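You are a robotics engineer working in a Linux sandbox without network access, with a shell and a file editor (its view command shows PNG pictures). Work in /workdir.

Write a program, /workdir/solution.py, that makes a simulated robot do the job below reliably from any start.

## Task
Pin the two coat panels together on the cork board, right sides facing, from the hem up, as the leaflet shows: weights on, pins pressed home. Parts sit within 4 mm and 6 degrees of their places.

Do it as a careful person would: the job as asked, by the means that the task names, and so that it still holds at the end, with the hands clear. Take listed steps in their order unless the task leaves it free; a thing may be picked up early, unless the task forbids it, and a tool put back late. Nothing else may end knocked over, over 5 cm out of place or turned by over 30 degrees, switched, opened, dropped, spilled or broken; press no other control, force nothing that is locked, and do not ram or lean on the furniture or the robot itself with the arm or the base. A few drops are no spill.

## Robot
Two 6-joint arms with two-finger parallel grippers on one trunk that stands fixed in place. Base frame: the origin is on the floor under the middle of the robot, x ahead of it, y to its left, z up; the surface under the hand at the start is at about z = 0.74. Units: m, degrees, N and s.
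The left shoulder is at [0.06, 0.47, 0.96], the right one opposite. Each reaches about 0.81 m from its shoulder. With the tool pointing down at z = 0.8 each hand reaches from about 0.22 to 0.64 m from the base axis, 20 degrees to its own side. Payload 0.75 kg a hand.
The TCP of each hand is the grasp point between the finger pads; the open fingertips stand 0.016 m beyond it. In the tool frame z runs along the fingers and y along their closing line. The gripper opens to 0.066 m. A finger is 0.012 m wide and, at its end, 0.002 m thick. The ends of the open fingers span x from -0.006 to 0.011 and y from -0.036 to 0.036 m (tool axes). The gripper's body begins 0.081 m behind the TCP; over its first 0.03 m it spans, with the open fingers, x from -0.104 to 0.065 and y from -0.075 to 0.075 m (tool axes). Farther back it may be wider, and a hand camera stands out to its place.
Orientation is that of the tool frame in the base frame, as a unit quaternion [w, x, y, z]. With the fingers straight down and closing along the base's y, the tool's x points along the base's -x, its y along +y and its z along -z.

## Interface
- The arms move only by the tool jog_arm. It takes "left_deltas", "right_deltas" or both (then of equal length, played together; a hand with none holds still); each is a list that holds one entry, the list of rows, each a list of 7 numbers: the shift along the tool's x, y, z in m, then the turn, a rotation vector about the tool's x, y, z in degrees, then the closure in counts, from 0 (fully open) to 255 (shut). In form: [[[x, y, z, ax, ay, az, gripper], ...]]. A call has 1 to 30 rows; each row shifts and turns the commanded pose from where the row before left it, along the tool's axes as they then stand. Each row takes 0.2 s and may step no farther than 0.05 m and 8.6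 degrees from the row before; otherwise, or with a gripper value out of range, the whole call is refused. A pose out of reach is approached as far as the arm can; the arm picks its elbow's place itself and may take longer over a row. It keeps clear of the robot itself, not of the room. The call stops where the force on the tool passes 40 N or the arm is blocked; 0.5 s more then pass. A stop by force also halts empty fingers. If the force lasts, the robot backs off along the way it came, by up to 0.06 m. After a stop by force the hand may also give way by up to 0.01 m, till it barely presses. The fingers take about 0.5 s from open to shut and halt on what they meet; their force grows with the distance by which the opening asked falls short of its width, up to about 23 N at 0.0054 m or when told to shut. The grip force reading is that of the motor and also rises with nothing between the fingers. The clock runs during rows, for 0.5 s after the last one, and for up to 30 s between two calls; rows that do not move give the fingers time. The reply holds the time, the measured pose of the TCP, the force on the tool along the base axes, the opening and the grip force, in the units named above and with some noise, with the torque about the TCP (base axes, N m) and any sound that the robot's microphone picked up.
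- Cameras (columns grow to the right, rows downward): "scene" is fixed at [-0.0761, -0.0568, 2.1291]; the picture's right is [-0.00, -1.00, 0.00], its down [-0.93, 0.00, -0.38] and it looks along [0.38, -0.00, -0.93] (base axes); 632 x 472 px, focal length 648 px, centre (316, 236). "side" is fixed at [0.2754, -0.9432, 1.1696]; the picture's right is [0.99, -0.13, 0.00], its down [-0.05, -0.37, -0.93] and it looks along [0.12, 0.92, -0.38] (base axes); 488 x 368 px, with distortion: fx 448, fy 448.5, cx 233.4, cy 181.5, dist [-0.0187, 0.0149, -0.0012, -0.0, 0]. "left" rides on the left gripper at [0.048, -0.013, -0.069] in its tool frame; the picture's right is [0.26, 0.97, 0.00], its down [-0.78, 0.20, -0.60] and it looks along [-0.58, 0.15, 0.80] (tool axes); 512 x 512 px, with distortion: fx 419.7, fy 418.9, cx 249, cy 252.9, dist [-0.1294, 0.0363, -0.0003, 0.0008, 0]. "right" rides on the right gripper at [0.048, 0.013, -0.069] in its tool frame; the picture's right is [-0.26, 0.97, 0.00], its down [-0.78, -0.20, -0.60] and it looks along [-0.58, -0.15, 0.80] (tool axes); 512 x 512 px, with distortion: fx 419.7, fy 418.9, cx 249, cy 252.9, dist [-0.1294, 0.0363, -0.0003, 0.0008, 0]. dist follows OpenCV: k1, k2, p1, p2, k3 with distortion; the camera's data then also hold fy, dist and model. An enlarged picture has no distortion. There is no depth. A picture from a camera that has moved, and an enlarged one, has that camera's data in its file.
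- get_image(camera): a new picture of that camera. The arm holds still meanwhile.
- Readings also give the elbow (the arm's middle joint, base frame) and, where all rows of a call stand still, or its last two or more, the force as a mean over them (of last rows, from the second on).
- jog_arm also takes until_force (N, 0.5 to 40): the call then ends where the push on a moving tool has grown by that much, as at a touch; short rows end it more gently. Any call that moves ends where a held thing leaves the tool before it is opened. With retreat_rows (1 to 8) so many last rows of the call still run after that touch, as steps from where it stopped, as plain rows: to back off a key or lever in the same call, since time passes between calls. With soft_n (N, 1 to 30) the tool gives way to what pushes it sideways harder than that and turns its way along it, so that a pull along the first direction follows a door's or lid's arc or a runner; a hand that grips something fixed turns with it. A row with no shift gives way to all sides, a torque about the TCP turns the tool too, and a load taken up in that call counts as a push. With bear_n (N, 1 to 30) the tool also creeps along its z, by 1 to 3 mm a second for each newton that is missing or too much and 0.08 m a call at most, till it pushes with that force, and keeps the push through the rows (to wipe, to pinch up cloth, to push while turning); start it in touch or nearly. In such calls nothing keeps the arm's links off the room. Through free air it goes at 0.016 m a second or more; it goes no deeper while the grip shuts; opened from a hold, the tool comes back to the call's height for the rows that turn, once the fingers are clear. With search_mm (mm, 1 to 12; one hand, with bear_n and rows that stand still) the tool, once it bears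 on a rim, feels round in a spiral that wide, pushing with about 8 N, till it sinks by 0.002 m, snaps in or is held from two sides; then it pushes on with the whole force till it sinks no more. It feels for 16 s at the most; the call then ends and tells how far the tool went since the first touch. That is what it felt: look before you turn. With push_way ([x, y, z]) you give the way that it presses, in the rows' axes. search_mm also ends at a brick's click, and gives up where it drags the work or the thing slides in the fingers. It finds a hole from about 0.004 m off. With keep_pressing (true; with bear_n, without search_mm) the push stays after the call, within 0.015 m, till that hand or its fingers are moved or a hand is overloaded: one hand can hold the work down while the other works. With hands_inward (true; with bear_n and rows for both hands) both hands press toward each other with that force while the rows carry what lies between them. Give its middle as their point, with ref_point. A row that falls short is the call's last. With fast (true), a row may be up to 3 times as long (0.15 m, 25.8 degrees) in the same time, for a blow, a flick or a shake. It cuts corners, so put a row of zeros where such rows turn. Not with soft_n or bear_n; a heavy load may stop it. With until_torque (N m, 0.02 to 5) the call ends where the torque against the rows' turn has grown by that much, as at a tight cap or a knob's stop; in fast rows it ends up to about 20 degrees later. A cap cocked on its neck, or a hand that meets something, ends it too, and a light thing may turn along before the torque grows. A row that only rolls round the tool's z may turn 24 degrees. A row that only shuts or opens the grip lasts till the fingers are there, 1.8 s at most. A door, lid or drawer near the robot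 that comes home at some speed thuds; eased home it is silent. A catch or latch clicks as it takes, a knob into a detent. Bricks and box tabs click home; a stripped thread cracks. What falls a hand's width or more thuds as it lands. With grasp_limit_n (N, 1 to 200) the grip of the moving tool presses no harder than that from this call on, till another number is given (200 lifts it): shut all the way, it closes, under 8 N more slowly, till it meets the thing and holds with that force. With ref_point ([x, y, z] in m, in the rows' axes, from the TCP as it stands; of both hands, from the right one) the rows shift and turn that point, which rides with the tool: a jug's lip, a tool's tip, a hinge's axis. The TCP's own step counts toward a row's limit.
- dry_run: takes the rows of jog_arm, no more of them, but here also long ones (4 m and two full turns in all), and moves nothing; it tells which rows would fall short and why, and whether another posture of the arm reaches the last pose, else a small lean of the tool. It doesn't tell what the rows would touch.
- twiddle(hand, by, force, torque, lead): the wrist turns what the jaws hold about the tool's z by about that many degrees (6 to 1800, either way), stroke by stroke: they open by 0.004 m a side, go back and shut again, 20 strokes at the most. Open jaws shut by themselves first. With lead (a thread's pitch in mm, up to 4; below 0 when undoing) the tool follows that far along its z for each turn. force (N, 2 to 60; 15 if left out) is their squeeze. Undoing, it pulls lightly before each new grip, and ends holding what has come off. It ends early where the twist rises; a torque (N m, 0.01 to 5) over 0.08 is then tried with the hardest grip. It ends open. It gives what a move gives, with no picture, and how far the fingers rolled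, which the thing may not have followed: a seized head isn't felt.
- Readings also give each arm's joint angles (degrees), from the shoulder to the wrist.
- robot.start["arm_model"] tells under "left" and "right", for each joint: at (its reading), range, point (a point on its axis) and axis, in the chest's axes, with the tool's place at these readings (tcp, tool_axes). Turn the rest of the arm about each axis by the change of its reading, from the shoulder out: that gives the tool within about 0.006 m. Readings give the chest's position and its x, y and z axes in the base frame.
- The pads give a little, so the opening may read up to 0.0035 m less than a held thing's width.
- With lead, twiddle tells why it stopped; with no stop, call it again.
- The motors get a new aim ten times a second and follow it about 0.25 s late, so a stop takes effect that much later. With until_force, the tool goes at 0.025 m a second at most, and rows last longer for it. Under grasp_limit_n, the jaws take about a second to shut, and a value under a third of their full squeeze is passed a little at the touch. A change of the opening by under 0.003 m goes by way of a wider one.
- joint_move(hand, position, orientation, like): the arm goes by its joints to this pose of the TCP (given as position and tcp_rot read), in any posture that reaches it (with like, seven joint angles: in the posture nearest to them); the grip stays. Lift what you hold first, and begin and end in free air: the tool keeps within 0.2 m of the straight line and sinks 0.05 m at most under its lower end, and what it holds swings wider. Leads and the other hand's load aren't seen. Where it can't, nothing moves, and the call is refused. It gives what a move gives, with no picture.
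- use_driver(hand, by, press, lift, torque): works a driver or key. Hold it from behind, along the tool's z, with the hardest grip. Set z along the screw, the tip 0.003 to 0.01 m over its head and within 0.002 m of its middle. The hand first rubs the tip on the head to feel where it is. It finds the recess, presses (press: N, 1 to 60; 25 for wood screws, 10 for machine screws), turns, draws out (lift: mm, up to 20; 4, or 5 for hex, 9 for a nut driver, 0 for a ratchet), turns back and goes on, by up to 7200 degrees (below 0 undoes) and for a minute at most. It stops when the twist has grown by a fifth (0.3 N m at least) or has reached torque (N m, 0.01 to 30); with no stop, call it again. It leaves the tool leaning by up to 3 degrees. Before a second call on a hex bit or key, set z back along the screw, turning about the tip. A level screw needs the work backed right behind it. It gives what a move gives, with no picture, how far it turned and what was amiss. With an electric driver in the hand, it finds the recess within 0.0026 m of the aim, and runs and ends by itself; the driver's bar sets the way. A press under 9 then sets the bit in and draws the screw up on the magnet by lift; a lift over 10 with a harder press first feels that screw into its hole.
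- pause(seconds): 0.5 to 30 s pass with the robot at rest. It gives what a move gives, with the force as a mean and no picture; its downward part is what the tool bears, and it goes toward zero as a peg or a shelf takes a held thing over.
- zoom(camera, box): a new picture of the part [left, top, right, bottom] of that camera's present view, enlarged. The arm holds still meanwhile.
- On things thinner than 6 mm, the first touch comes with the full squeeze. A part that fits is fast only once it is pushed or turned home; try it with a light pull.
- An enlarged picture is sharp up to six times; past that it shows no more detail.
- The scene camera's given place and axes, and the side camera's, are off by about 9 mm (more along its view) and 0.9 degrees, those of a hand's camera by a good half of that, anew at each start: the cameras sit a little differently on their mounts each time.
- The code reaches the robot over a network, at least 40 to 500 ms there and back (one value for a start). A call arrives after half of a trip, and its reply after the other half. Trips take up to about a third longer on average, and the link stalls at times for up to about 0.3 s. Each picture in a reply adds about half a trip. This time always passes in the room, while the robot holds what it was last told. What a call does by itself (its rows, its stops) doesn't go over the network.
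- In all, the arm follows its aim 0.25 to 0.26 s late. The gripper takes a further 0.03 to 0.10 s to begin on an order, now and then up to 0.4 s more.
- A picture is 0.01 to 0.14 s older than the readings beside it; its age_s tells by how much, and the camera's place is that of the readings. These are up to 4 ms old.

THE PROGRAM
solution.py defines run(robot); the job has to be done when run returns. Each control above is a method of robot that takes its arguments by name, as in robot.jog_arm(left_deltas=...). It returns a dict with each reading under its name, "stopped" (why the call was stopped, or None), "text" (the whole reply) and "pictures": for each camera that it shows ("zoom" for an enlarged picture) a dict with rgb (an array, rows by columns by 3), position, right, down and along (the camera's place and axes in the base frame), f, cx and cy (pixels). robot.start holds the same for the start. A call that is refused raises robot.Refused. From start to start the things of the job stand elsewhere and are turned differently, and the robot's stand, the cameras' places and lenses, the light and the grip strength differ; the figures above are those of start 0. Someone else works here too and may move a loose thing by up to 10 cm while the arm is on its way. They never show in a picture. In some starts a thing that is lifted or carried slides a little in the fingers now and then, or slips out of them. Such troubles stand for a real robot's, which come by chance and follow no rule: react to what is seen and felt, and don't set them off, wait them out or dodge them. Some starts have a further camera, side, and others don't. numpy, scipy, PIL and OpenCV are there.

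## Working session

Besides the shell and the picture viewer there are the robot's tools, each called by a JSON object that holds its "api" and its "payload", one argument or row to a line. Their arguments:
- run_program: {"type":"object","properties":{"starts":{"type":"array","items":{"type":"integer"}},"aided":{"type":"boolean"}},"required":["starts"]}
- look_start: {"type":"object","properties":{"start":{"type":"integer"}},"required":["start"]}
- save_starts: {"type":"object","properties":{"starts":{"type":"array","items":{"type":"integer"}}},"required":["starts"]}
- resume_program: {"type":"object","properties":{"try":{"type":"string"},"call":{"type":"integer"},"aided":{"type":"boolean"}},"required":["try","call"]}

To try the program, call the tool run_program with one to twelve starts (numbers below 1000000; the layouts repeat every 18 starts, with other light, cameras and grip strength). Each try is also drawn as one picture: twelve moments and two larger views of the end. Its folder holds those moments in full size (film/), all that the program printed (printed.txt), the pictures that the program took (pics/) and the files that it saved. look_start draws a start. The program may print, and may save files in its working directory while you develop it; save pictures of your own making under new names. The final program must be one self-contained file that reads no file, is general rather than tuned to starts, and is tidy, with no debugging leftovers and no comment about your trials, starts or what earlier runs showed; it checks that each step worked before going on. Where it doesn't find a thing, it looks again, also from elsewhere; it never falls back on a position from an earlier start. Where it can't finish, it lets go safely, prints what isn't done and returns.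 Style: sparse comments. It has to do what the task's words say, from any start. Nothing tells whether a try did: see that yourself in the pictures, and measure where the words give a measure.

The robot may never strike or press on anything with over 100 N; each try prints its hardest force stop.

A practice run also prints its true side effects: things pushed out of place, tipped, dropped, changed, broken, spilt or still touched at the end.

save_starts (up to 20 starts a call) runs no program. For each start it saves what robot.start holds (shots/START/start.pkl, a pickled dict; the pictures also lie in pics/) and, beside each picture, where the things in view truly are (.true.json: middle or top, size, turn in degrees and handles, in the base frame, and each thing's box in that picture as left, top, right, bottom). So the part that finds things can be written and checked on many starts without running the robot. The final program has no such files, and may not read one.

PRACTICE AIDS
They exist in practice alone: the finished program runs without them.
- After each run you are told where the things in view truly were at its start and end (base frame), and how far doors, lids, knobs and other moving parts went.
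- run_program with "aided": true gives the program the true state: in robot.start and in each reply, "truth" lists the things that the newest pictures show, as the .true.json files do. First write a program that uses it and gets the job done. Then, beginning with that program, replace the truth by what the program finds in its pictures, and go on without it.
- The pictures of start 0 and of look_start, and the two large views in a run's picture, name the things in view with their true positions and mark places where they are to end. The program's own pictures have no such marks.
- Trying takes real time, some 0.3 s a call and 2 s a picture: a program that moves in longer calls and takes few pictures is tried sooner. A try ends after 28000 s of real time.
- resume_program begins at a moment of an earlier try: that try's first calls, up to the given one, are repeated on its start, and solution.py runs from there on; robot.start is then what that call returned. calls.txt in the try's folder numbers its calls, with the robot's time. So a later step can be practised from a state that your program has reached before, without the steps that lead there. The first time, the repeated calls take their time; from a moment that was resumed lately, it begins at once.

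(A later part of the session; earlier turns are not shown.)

View /workdir/tmp/m.png

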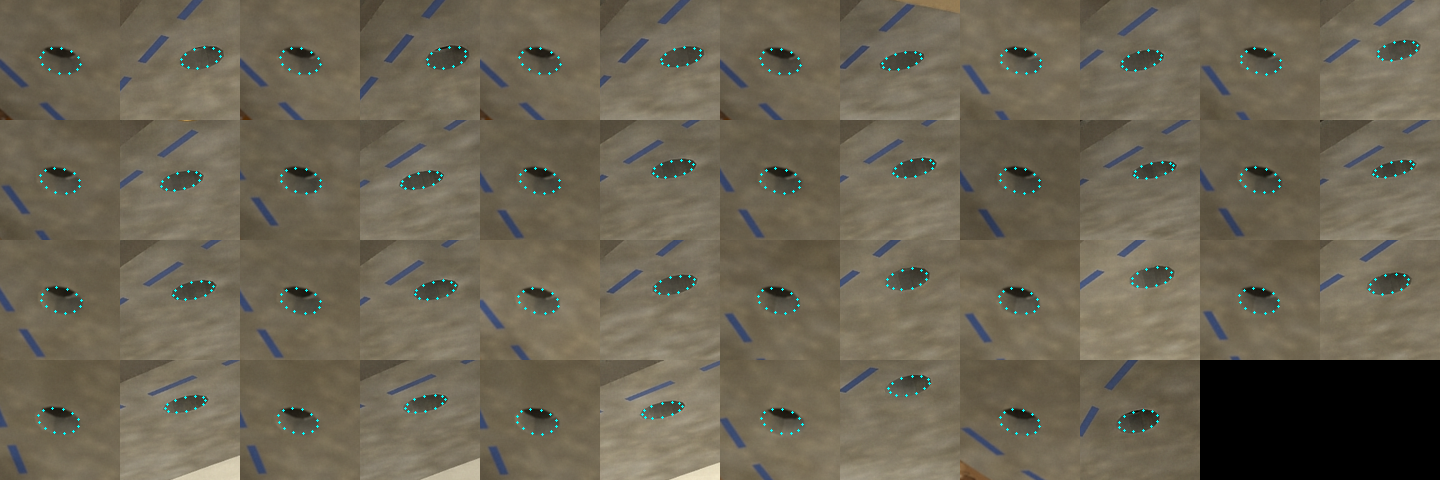

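```bash
cd /workdir && wc -l src/*.py && cat src/a_geom.py src/b_kit.py src/c_arm.py
```

```text
   257 src/a_geom.py
    53 src/b_kit.py
   369 src/c_arm.py
   373 src/d_vision.py
    69 src/dbg.py
    67 src/e_room.py
   193 src/e_turned.py
   163 src/f_job.py
   242 src/g_panels.py
   266 src/h_things.py
   208 src/i_pins.py
  2260 total
"""Pins two coat panels together on the cork board, following the leaflet."""
from functools import cached_property, partial
from itertools import product

import cv2
import numpy as np
from scipy import ndimage
from scipy.optimize import linprog
from scipy.spatial.transform import Rotation

X, Y, Z = np.eye(3)
DOWN = np.diag([-1.0, 1.0, -1.0])


# ---------------------------------------------------------------- geometry

def mm(*values):
    return np.array(values, float) / 1000


def norm(v):
    return np.linalg.norm(v, axis=-1)


def unit(v):
    return v / np.maximum(norm(v), 1e-12)[..., None]


def wrap(degrees):
    return (degrees + 180) % 360 - 180


def heading(v):
    return np.degrees(np.arctan2(v[1], v[0]))


def angle(a, b):
    return np.degrees(np.arccos(np.clip(unit(a) @ unit(b), -1, 1)))


def spin(vector):
    return cv2.Rodrigues(np.array(vector, float))[0]


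def turn_of(matrix):
    return Rotation.from_matrix(matrix[:3, :3]).as_rotvec()


def rot(axis, degrees):
    return spin(np.radians(degrees) * axis)


def swing(a, b):
    """The shortest rotation that takes direction a to direction b."""
    return rot(unit(np.cross(a, b)), angle(a, b))


def frame(position=(0, 0, 0), rotation=np.eye(3)):
    pose = np.eye(4)
    pose[:3, :3], pose[:3, 3] = rotation, position
    return pose


def inv(pose):
    return frame(-pose[:3, :3].T @ pose[:3, 3], pose[:3, :3].T)


def apply(pose, points):
    return np.asarray(points, float) @ pose[:3, :3].T + pose[:3, 3]


def shifted(pose, by):
    return frame(pose[:3, 3] + by, pose[:3, :3])


def twisted(pose, twist):
    return frame(pose[:3, 3] + twist[:3], spin(twist[3:]) @ pose[:3, :3])


def twist_between(a, b):
    return np.r_[b[:3, 3] - a[:3, 3], turn_of(b[:3, :3] @ a[:3, :3].T)]


def placing(point, at, rotation):
    """The pose with this rotation that puts its own point at a given place."""
    return frame(at - rotation @ point, rotation)


def lean(yaw, tilt=0):
    """Tool axes with the fingers tilted from the vertical toward the heading yaw."""
    return rot(Z, yaw) @ rot(Y, -tilt) @ DOWN


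def lift(points, z=0.0):
    points = np.asarray(points, float)
    return np.concatenate([points[..., :2], np.broadcast_to(z, points.shape[:-1])[..., None]], -1)


def cheapest(options, what):
    """The option with the lowest finite cost, which comes first in each."""
    best = min(options, key=lambda option: option[0], default=(np.inf,))
    if not np.isfinite(best[0]):
        raise Failure(f"there is no way to {what}")
    log('   cheapest', what, best[0])  # DBG
    return best[1:]


def ranked(options):
    return sorted((option for option in options if np.isfinite(option[0])), key=lambda option: option[0])


def rectangle(x0, x1, y0, y1):
    return np.array([[x0, y0], [x1, y0], [x1, y1], [x0, y1]], float)


def walk(polygon, step):
    """Points along an anticlockwise polygon, with their outward normals."""
    edges = np.roll(polygon, -1, 0) - polygon
    ends = np.cumsum(norm(edges))
    s = np.arange(step / 2, ends[-1], step)
    i = np.searchsorted(ends, s)
    along = unit(edges)[i]
    points = polygon[i] + edges[i] - along * (ends[i] - s)[:, None]
    return lift(points), lift(np.c_[along[:, 1], -along[:, 0]])


def outside(polygon, points):
    """Signed distance of points from a polygon, positive outside."""
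    contour = (polygon * 1000).astype(np.float32)
    return np.array([-cv2.pointPolygonTest(contour, (float(p[0] * 1000), float(p[1] * 1000)), True)
                     for p in np.atleast_2d(points)]) / 1000


# ---------------------------------------------------------------- pictures

class View:
    """A picture with its lens; pose is the best estimate of where the camera was."""

    def __init__(self, picture, gains=np.ones(3)):
        self.rgb = np.minimum(picture["rgb"] * gains, 255 * gains.min()).astype(np.float32)
        self.soft = blur(self.rgb, 0.8)
        self.size = np.array(self.rgb.shape[1::-1])
        self.f = np.array([picture["f"], picture.get("fy", picture["f"])], float)
        self.c = np.array([picture["cx"], picture["cy"]], float) - 0.5
        self.dist = np.array(picture.get("dist", np.zeros(5)), float)
        u, _, vt = np.linalg.svd(np.c_[picture["right"], picture["down"], picture["along"]])
        self.given = frame(picture["position"], u @ vt)
        self.pose = self.given
        self.hidden = []
        self.grains = {}

    def bend(self, xy):
        k1, k2, p1, p2, k3 = self.dist
        x, y = xy[..., 0], xy[..., 1]
        r2 = np.minimum(x * x + y * y, 1.5)
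        k = 1 + r2 * (k1 + r2 * (k2 + r2 * k3))
        return np.stack([x * k + 2 * p1 * x * y + p2 * (r2 + 2 * x * x),
                         y * k + p1 * (r2 + 2 * y * y) + 2 * p2 * x * y], -1)

    def project(self, points, pose=None):
        local = apply(inv(self.pose if pose is None else pose), points)
        xy = np.clip(local[..., :2] / np.maximum(local[..., 2:], 1e-6), -4, 4)
        return (self.bend(xy) if self.dist.any() else xy) * self.f + self.c

    def rays(self, pixels):
        seen = xy = (np.asarray(pixels, float) - self.c) / self.f
        for _ in range(8 if self.dist.any() else 0):
            xy = xy + seen - self.bend(xy)
        return unit(lift(xy, 1.0)) @ self.pose[:3, :3].T

    def ground(self, pixels, z):
        rays, eye = self.rays(pixels), self.pose[:3, 3]
        return eye + rays * ((z - eye[2]) / rays[..., 2:])

    def shows(self, pixels, margin=2):
        return ((pixels >= margin) & (pixels <= self.size - 1 - margin)).all(-1)

    @cached_property
    def mask(self):
        mask = np.ones(self.rgb.shape[:2], np.float32)
        for piece in self.hidden:
            cv2.fillConvexPoly(mask, cv2.convexHull(self.project(piece).round().astype(np.int32)), 0)
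        return cv2.erode(mask, np.ones((7, 7)))

    def clear(self, pixels):
        """Whether pixels lie in the picture and are not covered by the robot."""
        return self.shows(pixels) & (sample(self.mask, pixels) > 0.5)

    def grain(self, sigma):
        level = max(round(3 * np.log2(sigma)), -1)
        if level not in self.grains:
            self.grains[level] = grain(self.rgb, 2 ** (level / 3))
        return self.grains[level]

    def pixel_size(self, points):
        return norm(points - self.pose[:3, 3]) / self.f[0]


def zoom_box(view, pixels, least):
    low, high = pixels.min(0), pixels.max(0)
    size = view.size * np.clip(((high - low) / view.size).max(), least / view.size[0], 0.98)
    corner = np.clip((low + high - size) / 2, 0, view.size - size)
    return [*corner, *(corner + size)]


def sample(image, pixels):
    flat = np.asarray(pixels, np.float32).reshape(-1, pixels.shape[-2], 2)
    values = cv2.remap(image, flat, None, cv2.INTER_LINEAR, borderMode=cv2.BORDER_REPLICATE)
    return values.reshape(pixels.shape[:-1] + image.shape[2:])


def blur(image, sigma):
    return cv2.GaussianBlur(image, (0, 0), sigma)


def greenness(rgb):
    return (rgb[..., 1] - rgb[..., 0]) / (rgb[..., 1] + rgb[..., 0] + 10)


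def greenest(rgb):
    """The colour of the greenest large patch of a picture."""
    colours = blur(np.asarray(rgb, np.float32), 2)[::4, ::4]
    green = greenness(colours)
    return np.median(colours[green > np.percentile(green, 98) - 0.035], 0)


def grain(rgb, sigma):
    """The direction of edges as a double-angle vector, whose length nears 1 where they are clear."""
    level = np.log(blur(rgb, sigma) + 30)
    a, b = (cv2.Sobel(level, -1, *order) * sigma / 8 for order in ((1, 0), (0, 1)))
    power = (a * a + b * b).sum(2, keepdims=True)
    return np.dstack([(a * a - b * b).sum(2), 2 * (a * b).sum(2)]) / (power + 0.04 * np.sqrt(power) + 2e-4)


def doubled(directions):
    a, b = np.moveaxis(unit(directions), -1, 0)
    return np.stack([a * a - b * b, 2 * a * b], -1).astype(np.float32)


def peaks(profiles):
    """Sub-sample place and height of the maximum of each row."""
    i = profiles[:, 1:-1].argmax(1) + 1
    a, b, c = (profiles[np.arange(len(i)), i + k] for k in (-1, 0, 1))
    return i + np.clip((a - c) / (2 * np.minimum(a - 2 * b + c, -1e-9)), -1, 1), b


def fit(residuals, x, sigma, centre=0.0, rounds=6, scale=2.0):
    """Robust Gauss-Newton with a Gaussian prior. Returns the fit, its residuals and covariance."""
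    x, sigma = np.array(x, float), np.asarray(sigma, float)
    for k in range(rounds):
        r = residuals(x)
        jacobian = np.array([(residuals(x + step * 1e-4) - r) / 1e-4 for step in np.diag(sigma)]).T
        width = max(scale, 3 * np.median(abs(r))) if len(r) and k < rounds - 2 else scale
        weighted = jacobian.T / (1 + (r / width) ** 2)
        covariance = np.linalg.inv(weighted @ jacobian + np.eye(len(x)))
        x = x - sigma * (covariance @ (weighted @ r + (x - centre) / sigma))
    return x, residuals(x), covariance * np.outer(sigma, sigma)


# ---------------------------------------------------------------- the kit
# The working frame lies on the mat's middle, x from hem to neck. The board's frame lies on its
# cork; a panel's frame is the board's once the panel is in place, at half its thickness.

MAT_ABOVE_FLOOR, TABLE, CORK, THICK = 0.749, -0.009, 0.016, 0.002
MAT, MAT_COLOUR = rectangle(-0.18, 0.18, -0.44, 0.44), np.array([72.5, 85, 72.5])
WORK_AREA = MAT[0] - 0.05, MAT[2] + (0.08, 0.06)
WIDER_AREA = MAT[0] - (0.15, 0.17), MAT[2] + 0.17
LEAFLET = rectangle(0.21, 0.6, -0.21, 0.33)
GRID = 0.02
BLOCK, BLOCK_TOP = rectangle(-0.13, 0.11, -0.3755, -0.2955), 0.015
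RESTS, REST_TOP = [rectangle(x - 0.006, x + 0.006, *y) for x in (-0.075, 0.075)
                   for y in ((-0.225, -0.155), (0.178, 0.245))], 0.014
STAGES = mm((0, -200), (0, -160), (-130, -190), (-135, -130), (-30, -130), (0, -250), (0, 160), (-135, 135))
BOARD = rectangle(-0.165, 0.165, -0.095, 0.095)
RAIL, RAIL_TOP = rectangle(-0.1465, -0.1405, -0.07, 0.07), 0.008
STOPS, STOP_RADIUS = mm((-112, -63.3), (68, -43)), 0.003
HOLES = np.c_[np.linspace(-0.1258, 0.1122, 9),
              mm(-50.7, -46.2, -41.6, -36.7, -31.5, -27.8, -27.7, -30.1, -26.2), np.zeros(9)]
HOLE_RADIUS = 0.00208
DOTS = HOLES * X - 0.0826 * Y
RINGS = mm((-114.8, 25.2, 0), (-51.8, 16.2, 0))
PIN_COLOURS = ["red", "white", "white", "white", "red", "white", "white", "white", "red"]

HEM_BAND, GYRATION = -0.132, 0.085
SEAM_EDGE = [(-140, -64.2), (-120, -60.8), (-66, -52.4), (-8, -42.5), (8, -40.2), (21, -38.8),
             (34, -38), (45, -38.1), (66, -39.3), (83, -41.2), (93, -41.3), (101, -40.4),
             (109, -38.4), (116, -35.6), (123, -32), (128.3, -28.5), (133.3, -24.5), (146, -11.8)]
WIDE = mm(*SEAM_EDGE, (146, 2), (128, 6), (120, 14), (118, 30), (79, 25.6), (46, 20.6), (33, 20.8),
          (16.6, 22.8), (-8.4, 28.2), (-51.6, 40), (-89, 50.8), (-140, 66.2))
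NARROW = mm(*SEAM_EDGE, (146, 8.1), (125, 4.3), (103.4, -2.1), (91, -3.9), (81, -4.5), (61, -4.3),
            (48, -3.3), (23, -3.1), (-7, -3.9), (-46.6, -5.9), (-140, -11.7))


def circle(centre, radius, count=12):
    a = np.arange(count) * 2 * np.pi / count
    return np.asarray(centre)[:2] + radius * np.c_[np.cos(a), np.sin(a)]


def rims(centres, radius, count):
    """Points on circles, with normals toward their middles."""
    points = np.concatenate([lift(circle(c, radius, count)) for c in centres])
    return points, np.tile(-lift(circle((0, 0), 1, count)), (len(centres), 1))


class Failure(Exception):
    """A step that could not be done."""


class Miss(Failure):
    """A pin that did not enter its hole."""


# ---------------------------------------------------------------- arms

UPPER_ARM, FOREARM, HAND, CRANK = 0.30595, 0.2999, 0.1997, 11.25
LOW = np.array([-170, -95, 20, -170, -100, -172.0])
HIGH = np.array([170, 69, 160, 170, 123, 172.0])
SLOW_STEP = np.array([4, 2, 3, 7, 7, 7])
RUN_UP = np.array([0.2, 0.5, 0.2, 0.6, 0.6, 0.6])
STIFFNESS = np.array([4.6, 4.6, 4.6, 0.8, 0.8, 0.8])
FULL_OPENING = 0.0661
TIP = mm(3.5, 0, 16.3)
TIP_CORNERS = mm((-1.5, 0, 16.3), (8.5, 0, 16.3))
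FINGER_END = np.array([corner + back * np.array([spread, 0, -1]) + side * (0.0015 + 0.29 * back) * Y
                       for corner, spread in zip(TIP_CORNERS, (-0.22, 0.22))
                       for back in np.arange(0, 0.005, 0.0003) for side in (-1, 1)]
                      + [point + side * 0.0015 * Y for point in np.linspace(*TIP_CORNERS, 30) for side in (-1, 1)])
BENCH_EDGE, BENCH_TOP = 0.135, -0.12


def chain(q):
    """Tool pose, joint places and joint axes, seen from the shoulder."""
    waist = rot(Z, q[0])
    elbow = waist @ rot(Y, q[1] + CRANK)[:, 2] * UPPER_ARM
    forearm = waist @ rot(Y, q[1] + q[2]) @ rot(Z, q[3])
    wrist = elbow + forearm[:, 2] * FOREARM
    tool = forearm @ rot(Y, q[4]) @ rot(Z, q[5])
    places = np.array([np.zeros(3), np.zeros(3), elbow, wrist, wrist, wrist])
    axes = np.array([Z, waist[:, 1], waist[:, 1], forearm[:, 2], forearm[:, 1], tool[:, 2]])
    return frame(wrist + tool[:, 2] * HAND, tool), places, axes


def jacobian(q, point=np.zeros(3)):
    pose, places, axes = chain(q)
    return pose, np.r_[np.cross(axes, apply(pose, point) - places).T, axes.T]


def joints_near(q, pose, rounds=5, damping=0.004):
    """Damped inverse kinematics, which keeps the wrist calm where its axes line up."""
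    weights = np.array([1, 1, 1, 0.1, 0.1, 0.1])
    for _ in range(rounds):
        at, j = jacobian(q)
        j = j * weights[:, None]
        error = twist_between(at, pose) * weights
        q = q + np.degrees(np.linalg.solve(j.T @ j + damping ** 2 * np.eye(6), j.T @ error))
    return q


def postures(pose):
    """The elbow-up joint angles within range that give this pose."""
    wrist = pose[:3, 3] - pose[:3, 2] * HAND
    d = norm(wrist)
    if not 0.1 < d < UPPER_ARM + FOREARM:
        return []
    bend = np.degrees(np.arccos((d * d - UPPER_ARM ** 2 - FOREARM ** 2) / (2 * UPPER_ARM * FOREARM)))
    upper = angle(wrist, Z) - np.degrees(np.arccos((d * d + UPPER_ARM ** 2 - FOREARM ** 2) / (2 * d * UPPER_ARM)))
    m = (rot(Z, heading(wrist)) @ rot(Y, upper + bend)).T @ pose[:3, :3]
    q = np.array([heading(wrist), upper - CRANK, bend + CRANK,
                  heading(m[:, 2]), angle(m[:, 2], Z), heading((-m[2, 0], m[2, 1]))])
    flipped = wrap(q * (1, 1, 1, 1, -1, 1) + (0, 0, 0, 180, 0, 180))
    return [p for p in (q, flipped) if (p > LOW).all() and (p < HIGH).all()]


def strain(q):
    """Grows toward the joints' limits and toward a stretched arm."""
    room = np.minimum(q - LOW, HIGH - q)
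    if room.min() < 0:
        return np.inf
    return (np.maximum(1 - room / (20, 8, 20, 20, 15, 15), 0) ** 2).sum() * 2 + (q[3] / 120) ** 2 + (q[5] / 400) ** 2


def hand_points(opening):
    """Points on the outside of the fingers, and on the rest of the hand."""
    fingers = [(x, side * (opening / 2 + y), 0.0163 - back)
               for back in mm(0, 3, 6, 10, 14, 19, 24, 30, 38, 48, 60, 70) for side in (-1, 1)
               for x in (-0.0015 - 0.26 * back, 0.0035, 0.0085 + 0.26 * back)
               for y in (0.02 * back, min(0.0015 + 0.29 * back, 0.021))]
    camera = [(x, y, z) for x, z in mm((55, -64), (60, -71), (65, -78)) for y in mm(-24, -12, 0, 12, 24)]
    rail = [(x, y, z) for x in mm(-24, 24) for y in np.linspace(-0.075, 0.075, 11) for z in mm(-72, -100)]
    mount = [(x, y, z) for x, z in mm((-65, -110), (-85, -102), (-102, -95), (-107, -106), (-112, -117), (-100, -135))
             for y in mm(-23, -12, 0, 12, 23)]
    wrist = [(x, y, z) for x in mm(-30, 30) for y in mm(-35, 35) for z in mm(-130, -170, -220)]
    return np.array(fingers), np.array(camera + rail + mount + wrist)


def reaching(point, rotation, depth, back=0.003):
    """The tool pose with the fingers' ends at a point, their lowest corner depth below it."""
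    pose = placing(TIP - back * Z, point, rotation)
    return shifted(pose, Z * (point[2] - depth - apply(pose, TIP_CORNERS)[:, 2].min()))


class Rig:
    """The robot and its newest readings."""

    def __init__(self, robot):
        self.robot = robot
        self.reading = robot.start
        self.snaps = 0
        self.mat_colours = {}

    def call(self, control, **arguments):
        reply = getattr(self.robot, control)(**arguments)
        if "clock" in reply:
            self.reading = reply
        heard = "".join(line for line in reply["text"].splitlines() if line.startswith("heard"))
        self.snaps += ("snap" in heard) - ("pop" in heard)
        return reply

    def picture(self, camera, box=None):
        """A picture, balanced by the colour that the mat had in the camera's first ones."""
        colours = self.mat_colours.setdefault(camera, [])
        if box is None:
            picture = self.call("get_image", camera=camera)["pictures"][camera]
            colours.append(greenest(picture["rgb"]))
        else:
            picture = self.call("zoom", camera=camera, box=[int(round(v)) for v in box])["pictures"]["zoom"]
        return View(picture, MAT_COLOUR / np.maximum(np.median(colours[:9], 0), 1))


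class Arm:
    """One arm, with its own calibration and with its joints' sag and friction compensated."""

    # stand (shift, turn), joint zeros, camera mount (shift, turn)
    DOUBT = np.r_[0.025, 0.025, 0.004, [0.004] * 3, 0.03, 0.015, 0.015, [0.05] * 3, [0.007] * 3, [0.007] * 3]

    def __init__(self, rig, name):
        self.rig, self.name = rig, name
        self.side = 1 if name == "left" else -1
        self.signs = np.array([-self.side, 1, 1, -self.side, 1, -self.side])
        start = rig.robot.start
        self.shoulder = frame(np.add(start["chest position"], start["arm_model"][name]["point"][1]))
        self.stand = self.shoulder
        self.lens = View(start["pictures"][name])
        self.mount = inv(self.read_pose()) @ inv(self.shoulder) @ self.lens.given
        self.gaze = self.mount[:3, :3] @ unit(np.array([0, -0.3, 1]))
        self.learnt = np.zeros((2, 6))
        self.aim = self.read_pose()
        self.closure = 0
        self.load, self.berth = np.zeros((0, 3)), None
        self.bias = np.zeros(3)
        self.cached = None, None
        self.forget()

    def forget(self):
        self.errors, self.spread, self.fixes = np.zeros(18), np.diag(self.DOUBT ** 2), []

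    def read(self, what):
        return self.rig.reading[f"{self.name}_{what}"]

    def read_pose(self):
        rotation = Rotation.from_quat(np.roll(self.read("tcp_rot"), -1)).as_matrix()
        return inv(self.shoulder) @ frame(self.read("position"), rotation)

    @property
    def q(self):
        if self.cached[0] is not self.rig.reading:
            rounded = np.delete(self.read("joint angles"), 2) * self.signs
            self.cached = self.rig.reading, joints_near(rounded, self.read_pose(), 1, 0.08)
        return self.cached[1]

    @property
    def opening(self):
        return self.read("opening")

    @property
    def pose(self):
        return self.pose_at(self.q)

    @property
    def base(self):
        return twisted(self.stand, self.errors[:6])

    def pose_at(self, q, errors=None):
        errors = self.errors if errors is None else errors
        return twisted(self.stand, errors[:6]) @ chain(q + np.degrees(errors[6:12]))[0]

    def camera_at(self, q, errors=None):
        errors = self.errors if errors is None else errors
        return self.pose_at(q, errors) @ twisted(self.mount, errors[12:])

    def from_shoulder(self, pose):
        return inv(self.base) @ pose

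    def bearing(self, point):
        return heading(point - self.stand[:3, 3])

    def solve(self, pose, near=None):
        """Joint angles for a pose, or None if it is out of reach."""
        options = [q - np.degrees(self.errors[6:12]) for q in postures(self.from_shoulder(pose))]
        if near is None:
            return min(options, key=lambda q: abs(q[3]) + 0.3 * abs(q[5]), default=None)
        return min(options, key=lambda q: norm(q - near), default=None)

    def follow(self, q, pose):
        zeros = np.degrees(self.errors[6:12])
        return joints_near(q + zeros, self.from_shoulder(pose)) - zeros

    def access(self, pose, rise):
        """Strain of a straight approach to a pose, and the posture it starts from."""
        best = np.inf, None
        for q in postures(self.from_shoulder(pose)):
            q = q - np.degrees(self.errors[6:12])
            if abs(q[3]) < 125:
                above = self.follow(q, shifted(pose, rise))
                miss = twist_between(self.pose_at(above), shifted(pose, rise))
                cost = max(strain(q), strain(above)) + (abs(above - q).max() / 30) ** 2
                if norm(miss[:3]) < 0.003 and norm(miss[3:]) < 0.05 and cost < best[0]:
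                    best = cost, above
        return best

    def line(self, q, goal, step):
        """Joint angles along the straight line from posture q to a pose."""
        start = self.pose_at(q)
        twist = twist_between(start, goal)
        count = int(max(norm(twist[:3]) / step, norm(twist[3:]) / min(0.1, 8 * step))) + 1
        path = []
        for k in range(1, count + 1):
            q = self.follow(q, twisted(start, twist * k / count))
            path.append(q)
        return path

    def photo(self, around=None, least=90):
        """A picture from the hand, enlarged on the given points if there are any."""
        box = None
        if around is not None:
            box = zoom_box(self.lens, self.lens.project(around, self.camera_at(self.q)), least)
        view = self.rig.picture(self.name, box)
        q = joints_near(self.q, inv(self.shoulder) @ view.given @ inv(self.mount), 1, 0.08)
        self.cached = self.rig.reading, q
        view.pose, view.hidden = self.camera_at(q), self.silhouettes()[:2]
        return view

    def silhouettes(self):
        """Corners of convex pieces that cover the fingers, the hand and the arm."""
        q, pose = self.q, self.pose
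        fingers, rest = hand_points(self.opening)
        pieces = [fingers[side * fingers[:, 1] >= 0] for side in (-1, 1)]
        pieces += [rest[:15], rest[15:59], rest[59:89], rest[89:]]
        joints = apply(self.base, chain(q + np.degrees(self.errors[6:12]))[1])
        ball = 0.055 * np.r_[np.eye(3), -np.eye(3)]
        return [apply(pose, p) for p in pieces] + [np.r_[joints[i] + ball, joints[i + 1] + ball] for i in (1, 2)]

    def calibrate(self, q, seen, covariance):
        """Takes in one sighting of the hand camera's true pose."""
        floor = np.diag([0.00015] * 3 + [0.0005] * 3) ** 2
        self.fixes.append((q, seen, np.linalg.inv(np.linalg.cholesky(covariance + floor))))

        def residuals(errors):
            return np.concatenate([w @ twist_between(self.camera_at(at, errors), pose) for at, pose, w in self.fixes])

        self.errors, misfit, self.spread = fit(residuals, self.errors, self.DOUBT, rounds=4, scale=4)
        return misfit

    def doubt_at(self, q):
        """How far off the calibration may be in this posture, in m."""
        pose = self.camera_at(q)
        j = np.array([twist_between(pose, self.camera_at(q, self.errors + e * 1e-5)) for e in np.eye(18)]).T
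        j = j * 1e5 * np.array([1, 1, 1, 0.1, 0.1, 0.1])[:, None]
        return np.sqrt(np.trace(j @ self.spread @ j.T))

    def lead(self, q, way):
        """What to add to the joints' aim so that they come to rest at q, moving this way."""
        pose, places, axes = chain(q)
        lever = (np.cross(pose[:3, 3] - 0.15 * pose[:3, 2] - places, -Z) * axes).sum(1)
        sag = lever * (0, 0, 0, 11, 11, 0)
        rising = np.array([0.18, 0.9 - 2.3 * lever[1], 0.28, 0.2, 0.23, 0.28]) + self.learnt[0]
        falling = np.array([-0.18, -0.45 - 4.85 * lever[1], -0.7, -0.2, -0.27, -0.28]) + self.learnt[1]
        return (rising + falling) / 2 + way * (rising - falling) / 2 - sag

    def learn(self, goal, way, moved, gain):
        miss = np.clip(goal - self.q, -0.8, 0.8) * (abs(goal - self.q)[:3].max() < 1.5)
        if abs(goal[4]) < 15:
            miss[[3, 5]] = 0
        for row, sign in enumerate((1, -1)):
            self.learnt[row] += gain * miss * ((way * sign > 0.9) & moved)
        self.learnt = np.clip(self.learnt, -1.2, 1.2)

    def drive(self, aim, like):
        pose = self.shoulder @ aim
        try:
            if not self.rig.call("joint_move", hand=self.name, position=pose[:3, 3].tolist(),
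                                 orientation=np.roll(Rotation.from_matrix(pose[:3, :3]).as_quat(), 1).tolist(),
                                 like=np.insert(like * self.signs, 2, 0).tolist())["stopped"]:
                self.aim = aim
                return
            log('   at', self.q, 'to', like, self.read('force'))  # DBG
            self.aim = self.read_pose()
        except self.rig.robot.Refused:
            pass
        start, end = joints_near(self.q, self.aim), joints_near(like, aim)
        arrived = self.send(np.linspace(start, end, 2 + int((abs(end - start) / SLOW_STEP).max()))[1:])
        if not arrived or norm((self.read_pose() - aim)[:3, 3]) > 0.06:
            raise Failure(f"the {self.name} arm was stopped")

    def jump(self, q):
        """A move by the joints, through free air."""
        before = self.q
        way = np.tanh(10 * (q - before))
        aim = np.clip(q + self.lead(q, way), LOW - 2, HIGH + 0.7)
        self.drive(chain(aim)[0], aim)
        self.learn(q, way, abs(q - before) > 4, 0.2)

    def rest(self):
        """Unloads the joints' friction, so that the arm does not creep on."""
        self.send([self.q + self.lead(self.q, 0)])

    def poise(self, pose):
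        """Comes to a pose with every joint already bearing the way that takes the tool down."""
        q = self.follow(self.q, pose)
        way = np.where(self.follow(q, shifted(pose, -0.005 * Z)) < q, -1, 1)
        back, there = q - way * RUN_UP + self.lead(q, -way), q + self.lead(q, way)
        above = there - way * RUN_UP * np.eye(6)[1]
        self.send([back, back, (back + above) / 2, above, above, (above + there) / 2, there, there])
        return way

    def sink(self, poses, forces, way):
        """Goes on down through poses, leaning on the tool with a vertical force at each."""
        aims, q = [], self.q
        for pose, force in zip(poses, forces):
            q = self.follow(q, pose)
            aims.append(q + self.lead(q, way) - jacobian(q, TIP)[1][2] * force / STIFFNESS)
        return self.send(aims + aims[-1:])

    def send(self, aims, closures=None):
        """Plays aims for the joints as rows; tells whether they all ran."""
        rows = []
        for k, aim in enumerate(aims):
            self.closure = self.closure if closures is None else closures[k]
            start = self.aim
            goal = start if aim is None else chain(np.clip(aim, LOW - 2, HIGH + 0.7))[0]
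            twist = twist_between(start, goal)
            count = int(max(norm(twist[:3]) / 0.048, norm(twist[3:]) / 0.145)) + 1
            for part in range(1, count + 1):
                pose = twisted(start, twist * part / count)
                step = inv(self.aim) @ pose
                rows.append([*step[:3, 3].tolist(), *np.degrees(turn_of(step)).tolist(), int(self.closure)])
                self.aim = pose
        for first in range(0, len(rows), 30):
            if self.rig.call("jog_arm", **{f"{self.name}_deltas": [rows[first:first + 30]]})["stopped"]:
                self.aim = self.read_pose()
                return False
        return True

    def glide(self, *goals, step=0.012, free=True):
        """Straight moves through poses, ending with the joints' friction unloaded."""
        aims, q, way = [], self.q, np.zeros(6)
        for goal in goals:
            path = self.line(q, goal, step)
            for ahead in path:
                turned = np.clip((ahead - q) * len(path) / 0.04, -1, 1) ** 3
                if len(path) > 1 and abs(turned - way)[:3].max() > 0.7:
                    aims.append(q + self.lead(q, 0.9 * turned))
                q, way = ahead, turned
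                aims.append(q + self.lead(q, way))
        done = self.send(aims + [aims[-1], q + self.lead(q, 0)])
        if done and free:
            self.learn(q, way, True, 0.25)
        return done

    def grip(self, opening, rows=1):
        closure = np.clip(round(255 * (1 - opening / FULL_OPENING)), 0, 255)
        if closure != self.closure:
            now = 255 * (1 - self.opening / FULL_OPENING)
            self.send([None] * rows, np.clip(np.linspace(now, closure, rows + 1)[1:].round(), 0, 255))
        return self.opening

    def release(self, slack):
        self.grip(self.opening + slack, 4)
        self.load, self.berth = self.load[:0], None
```

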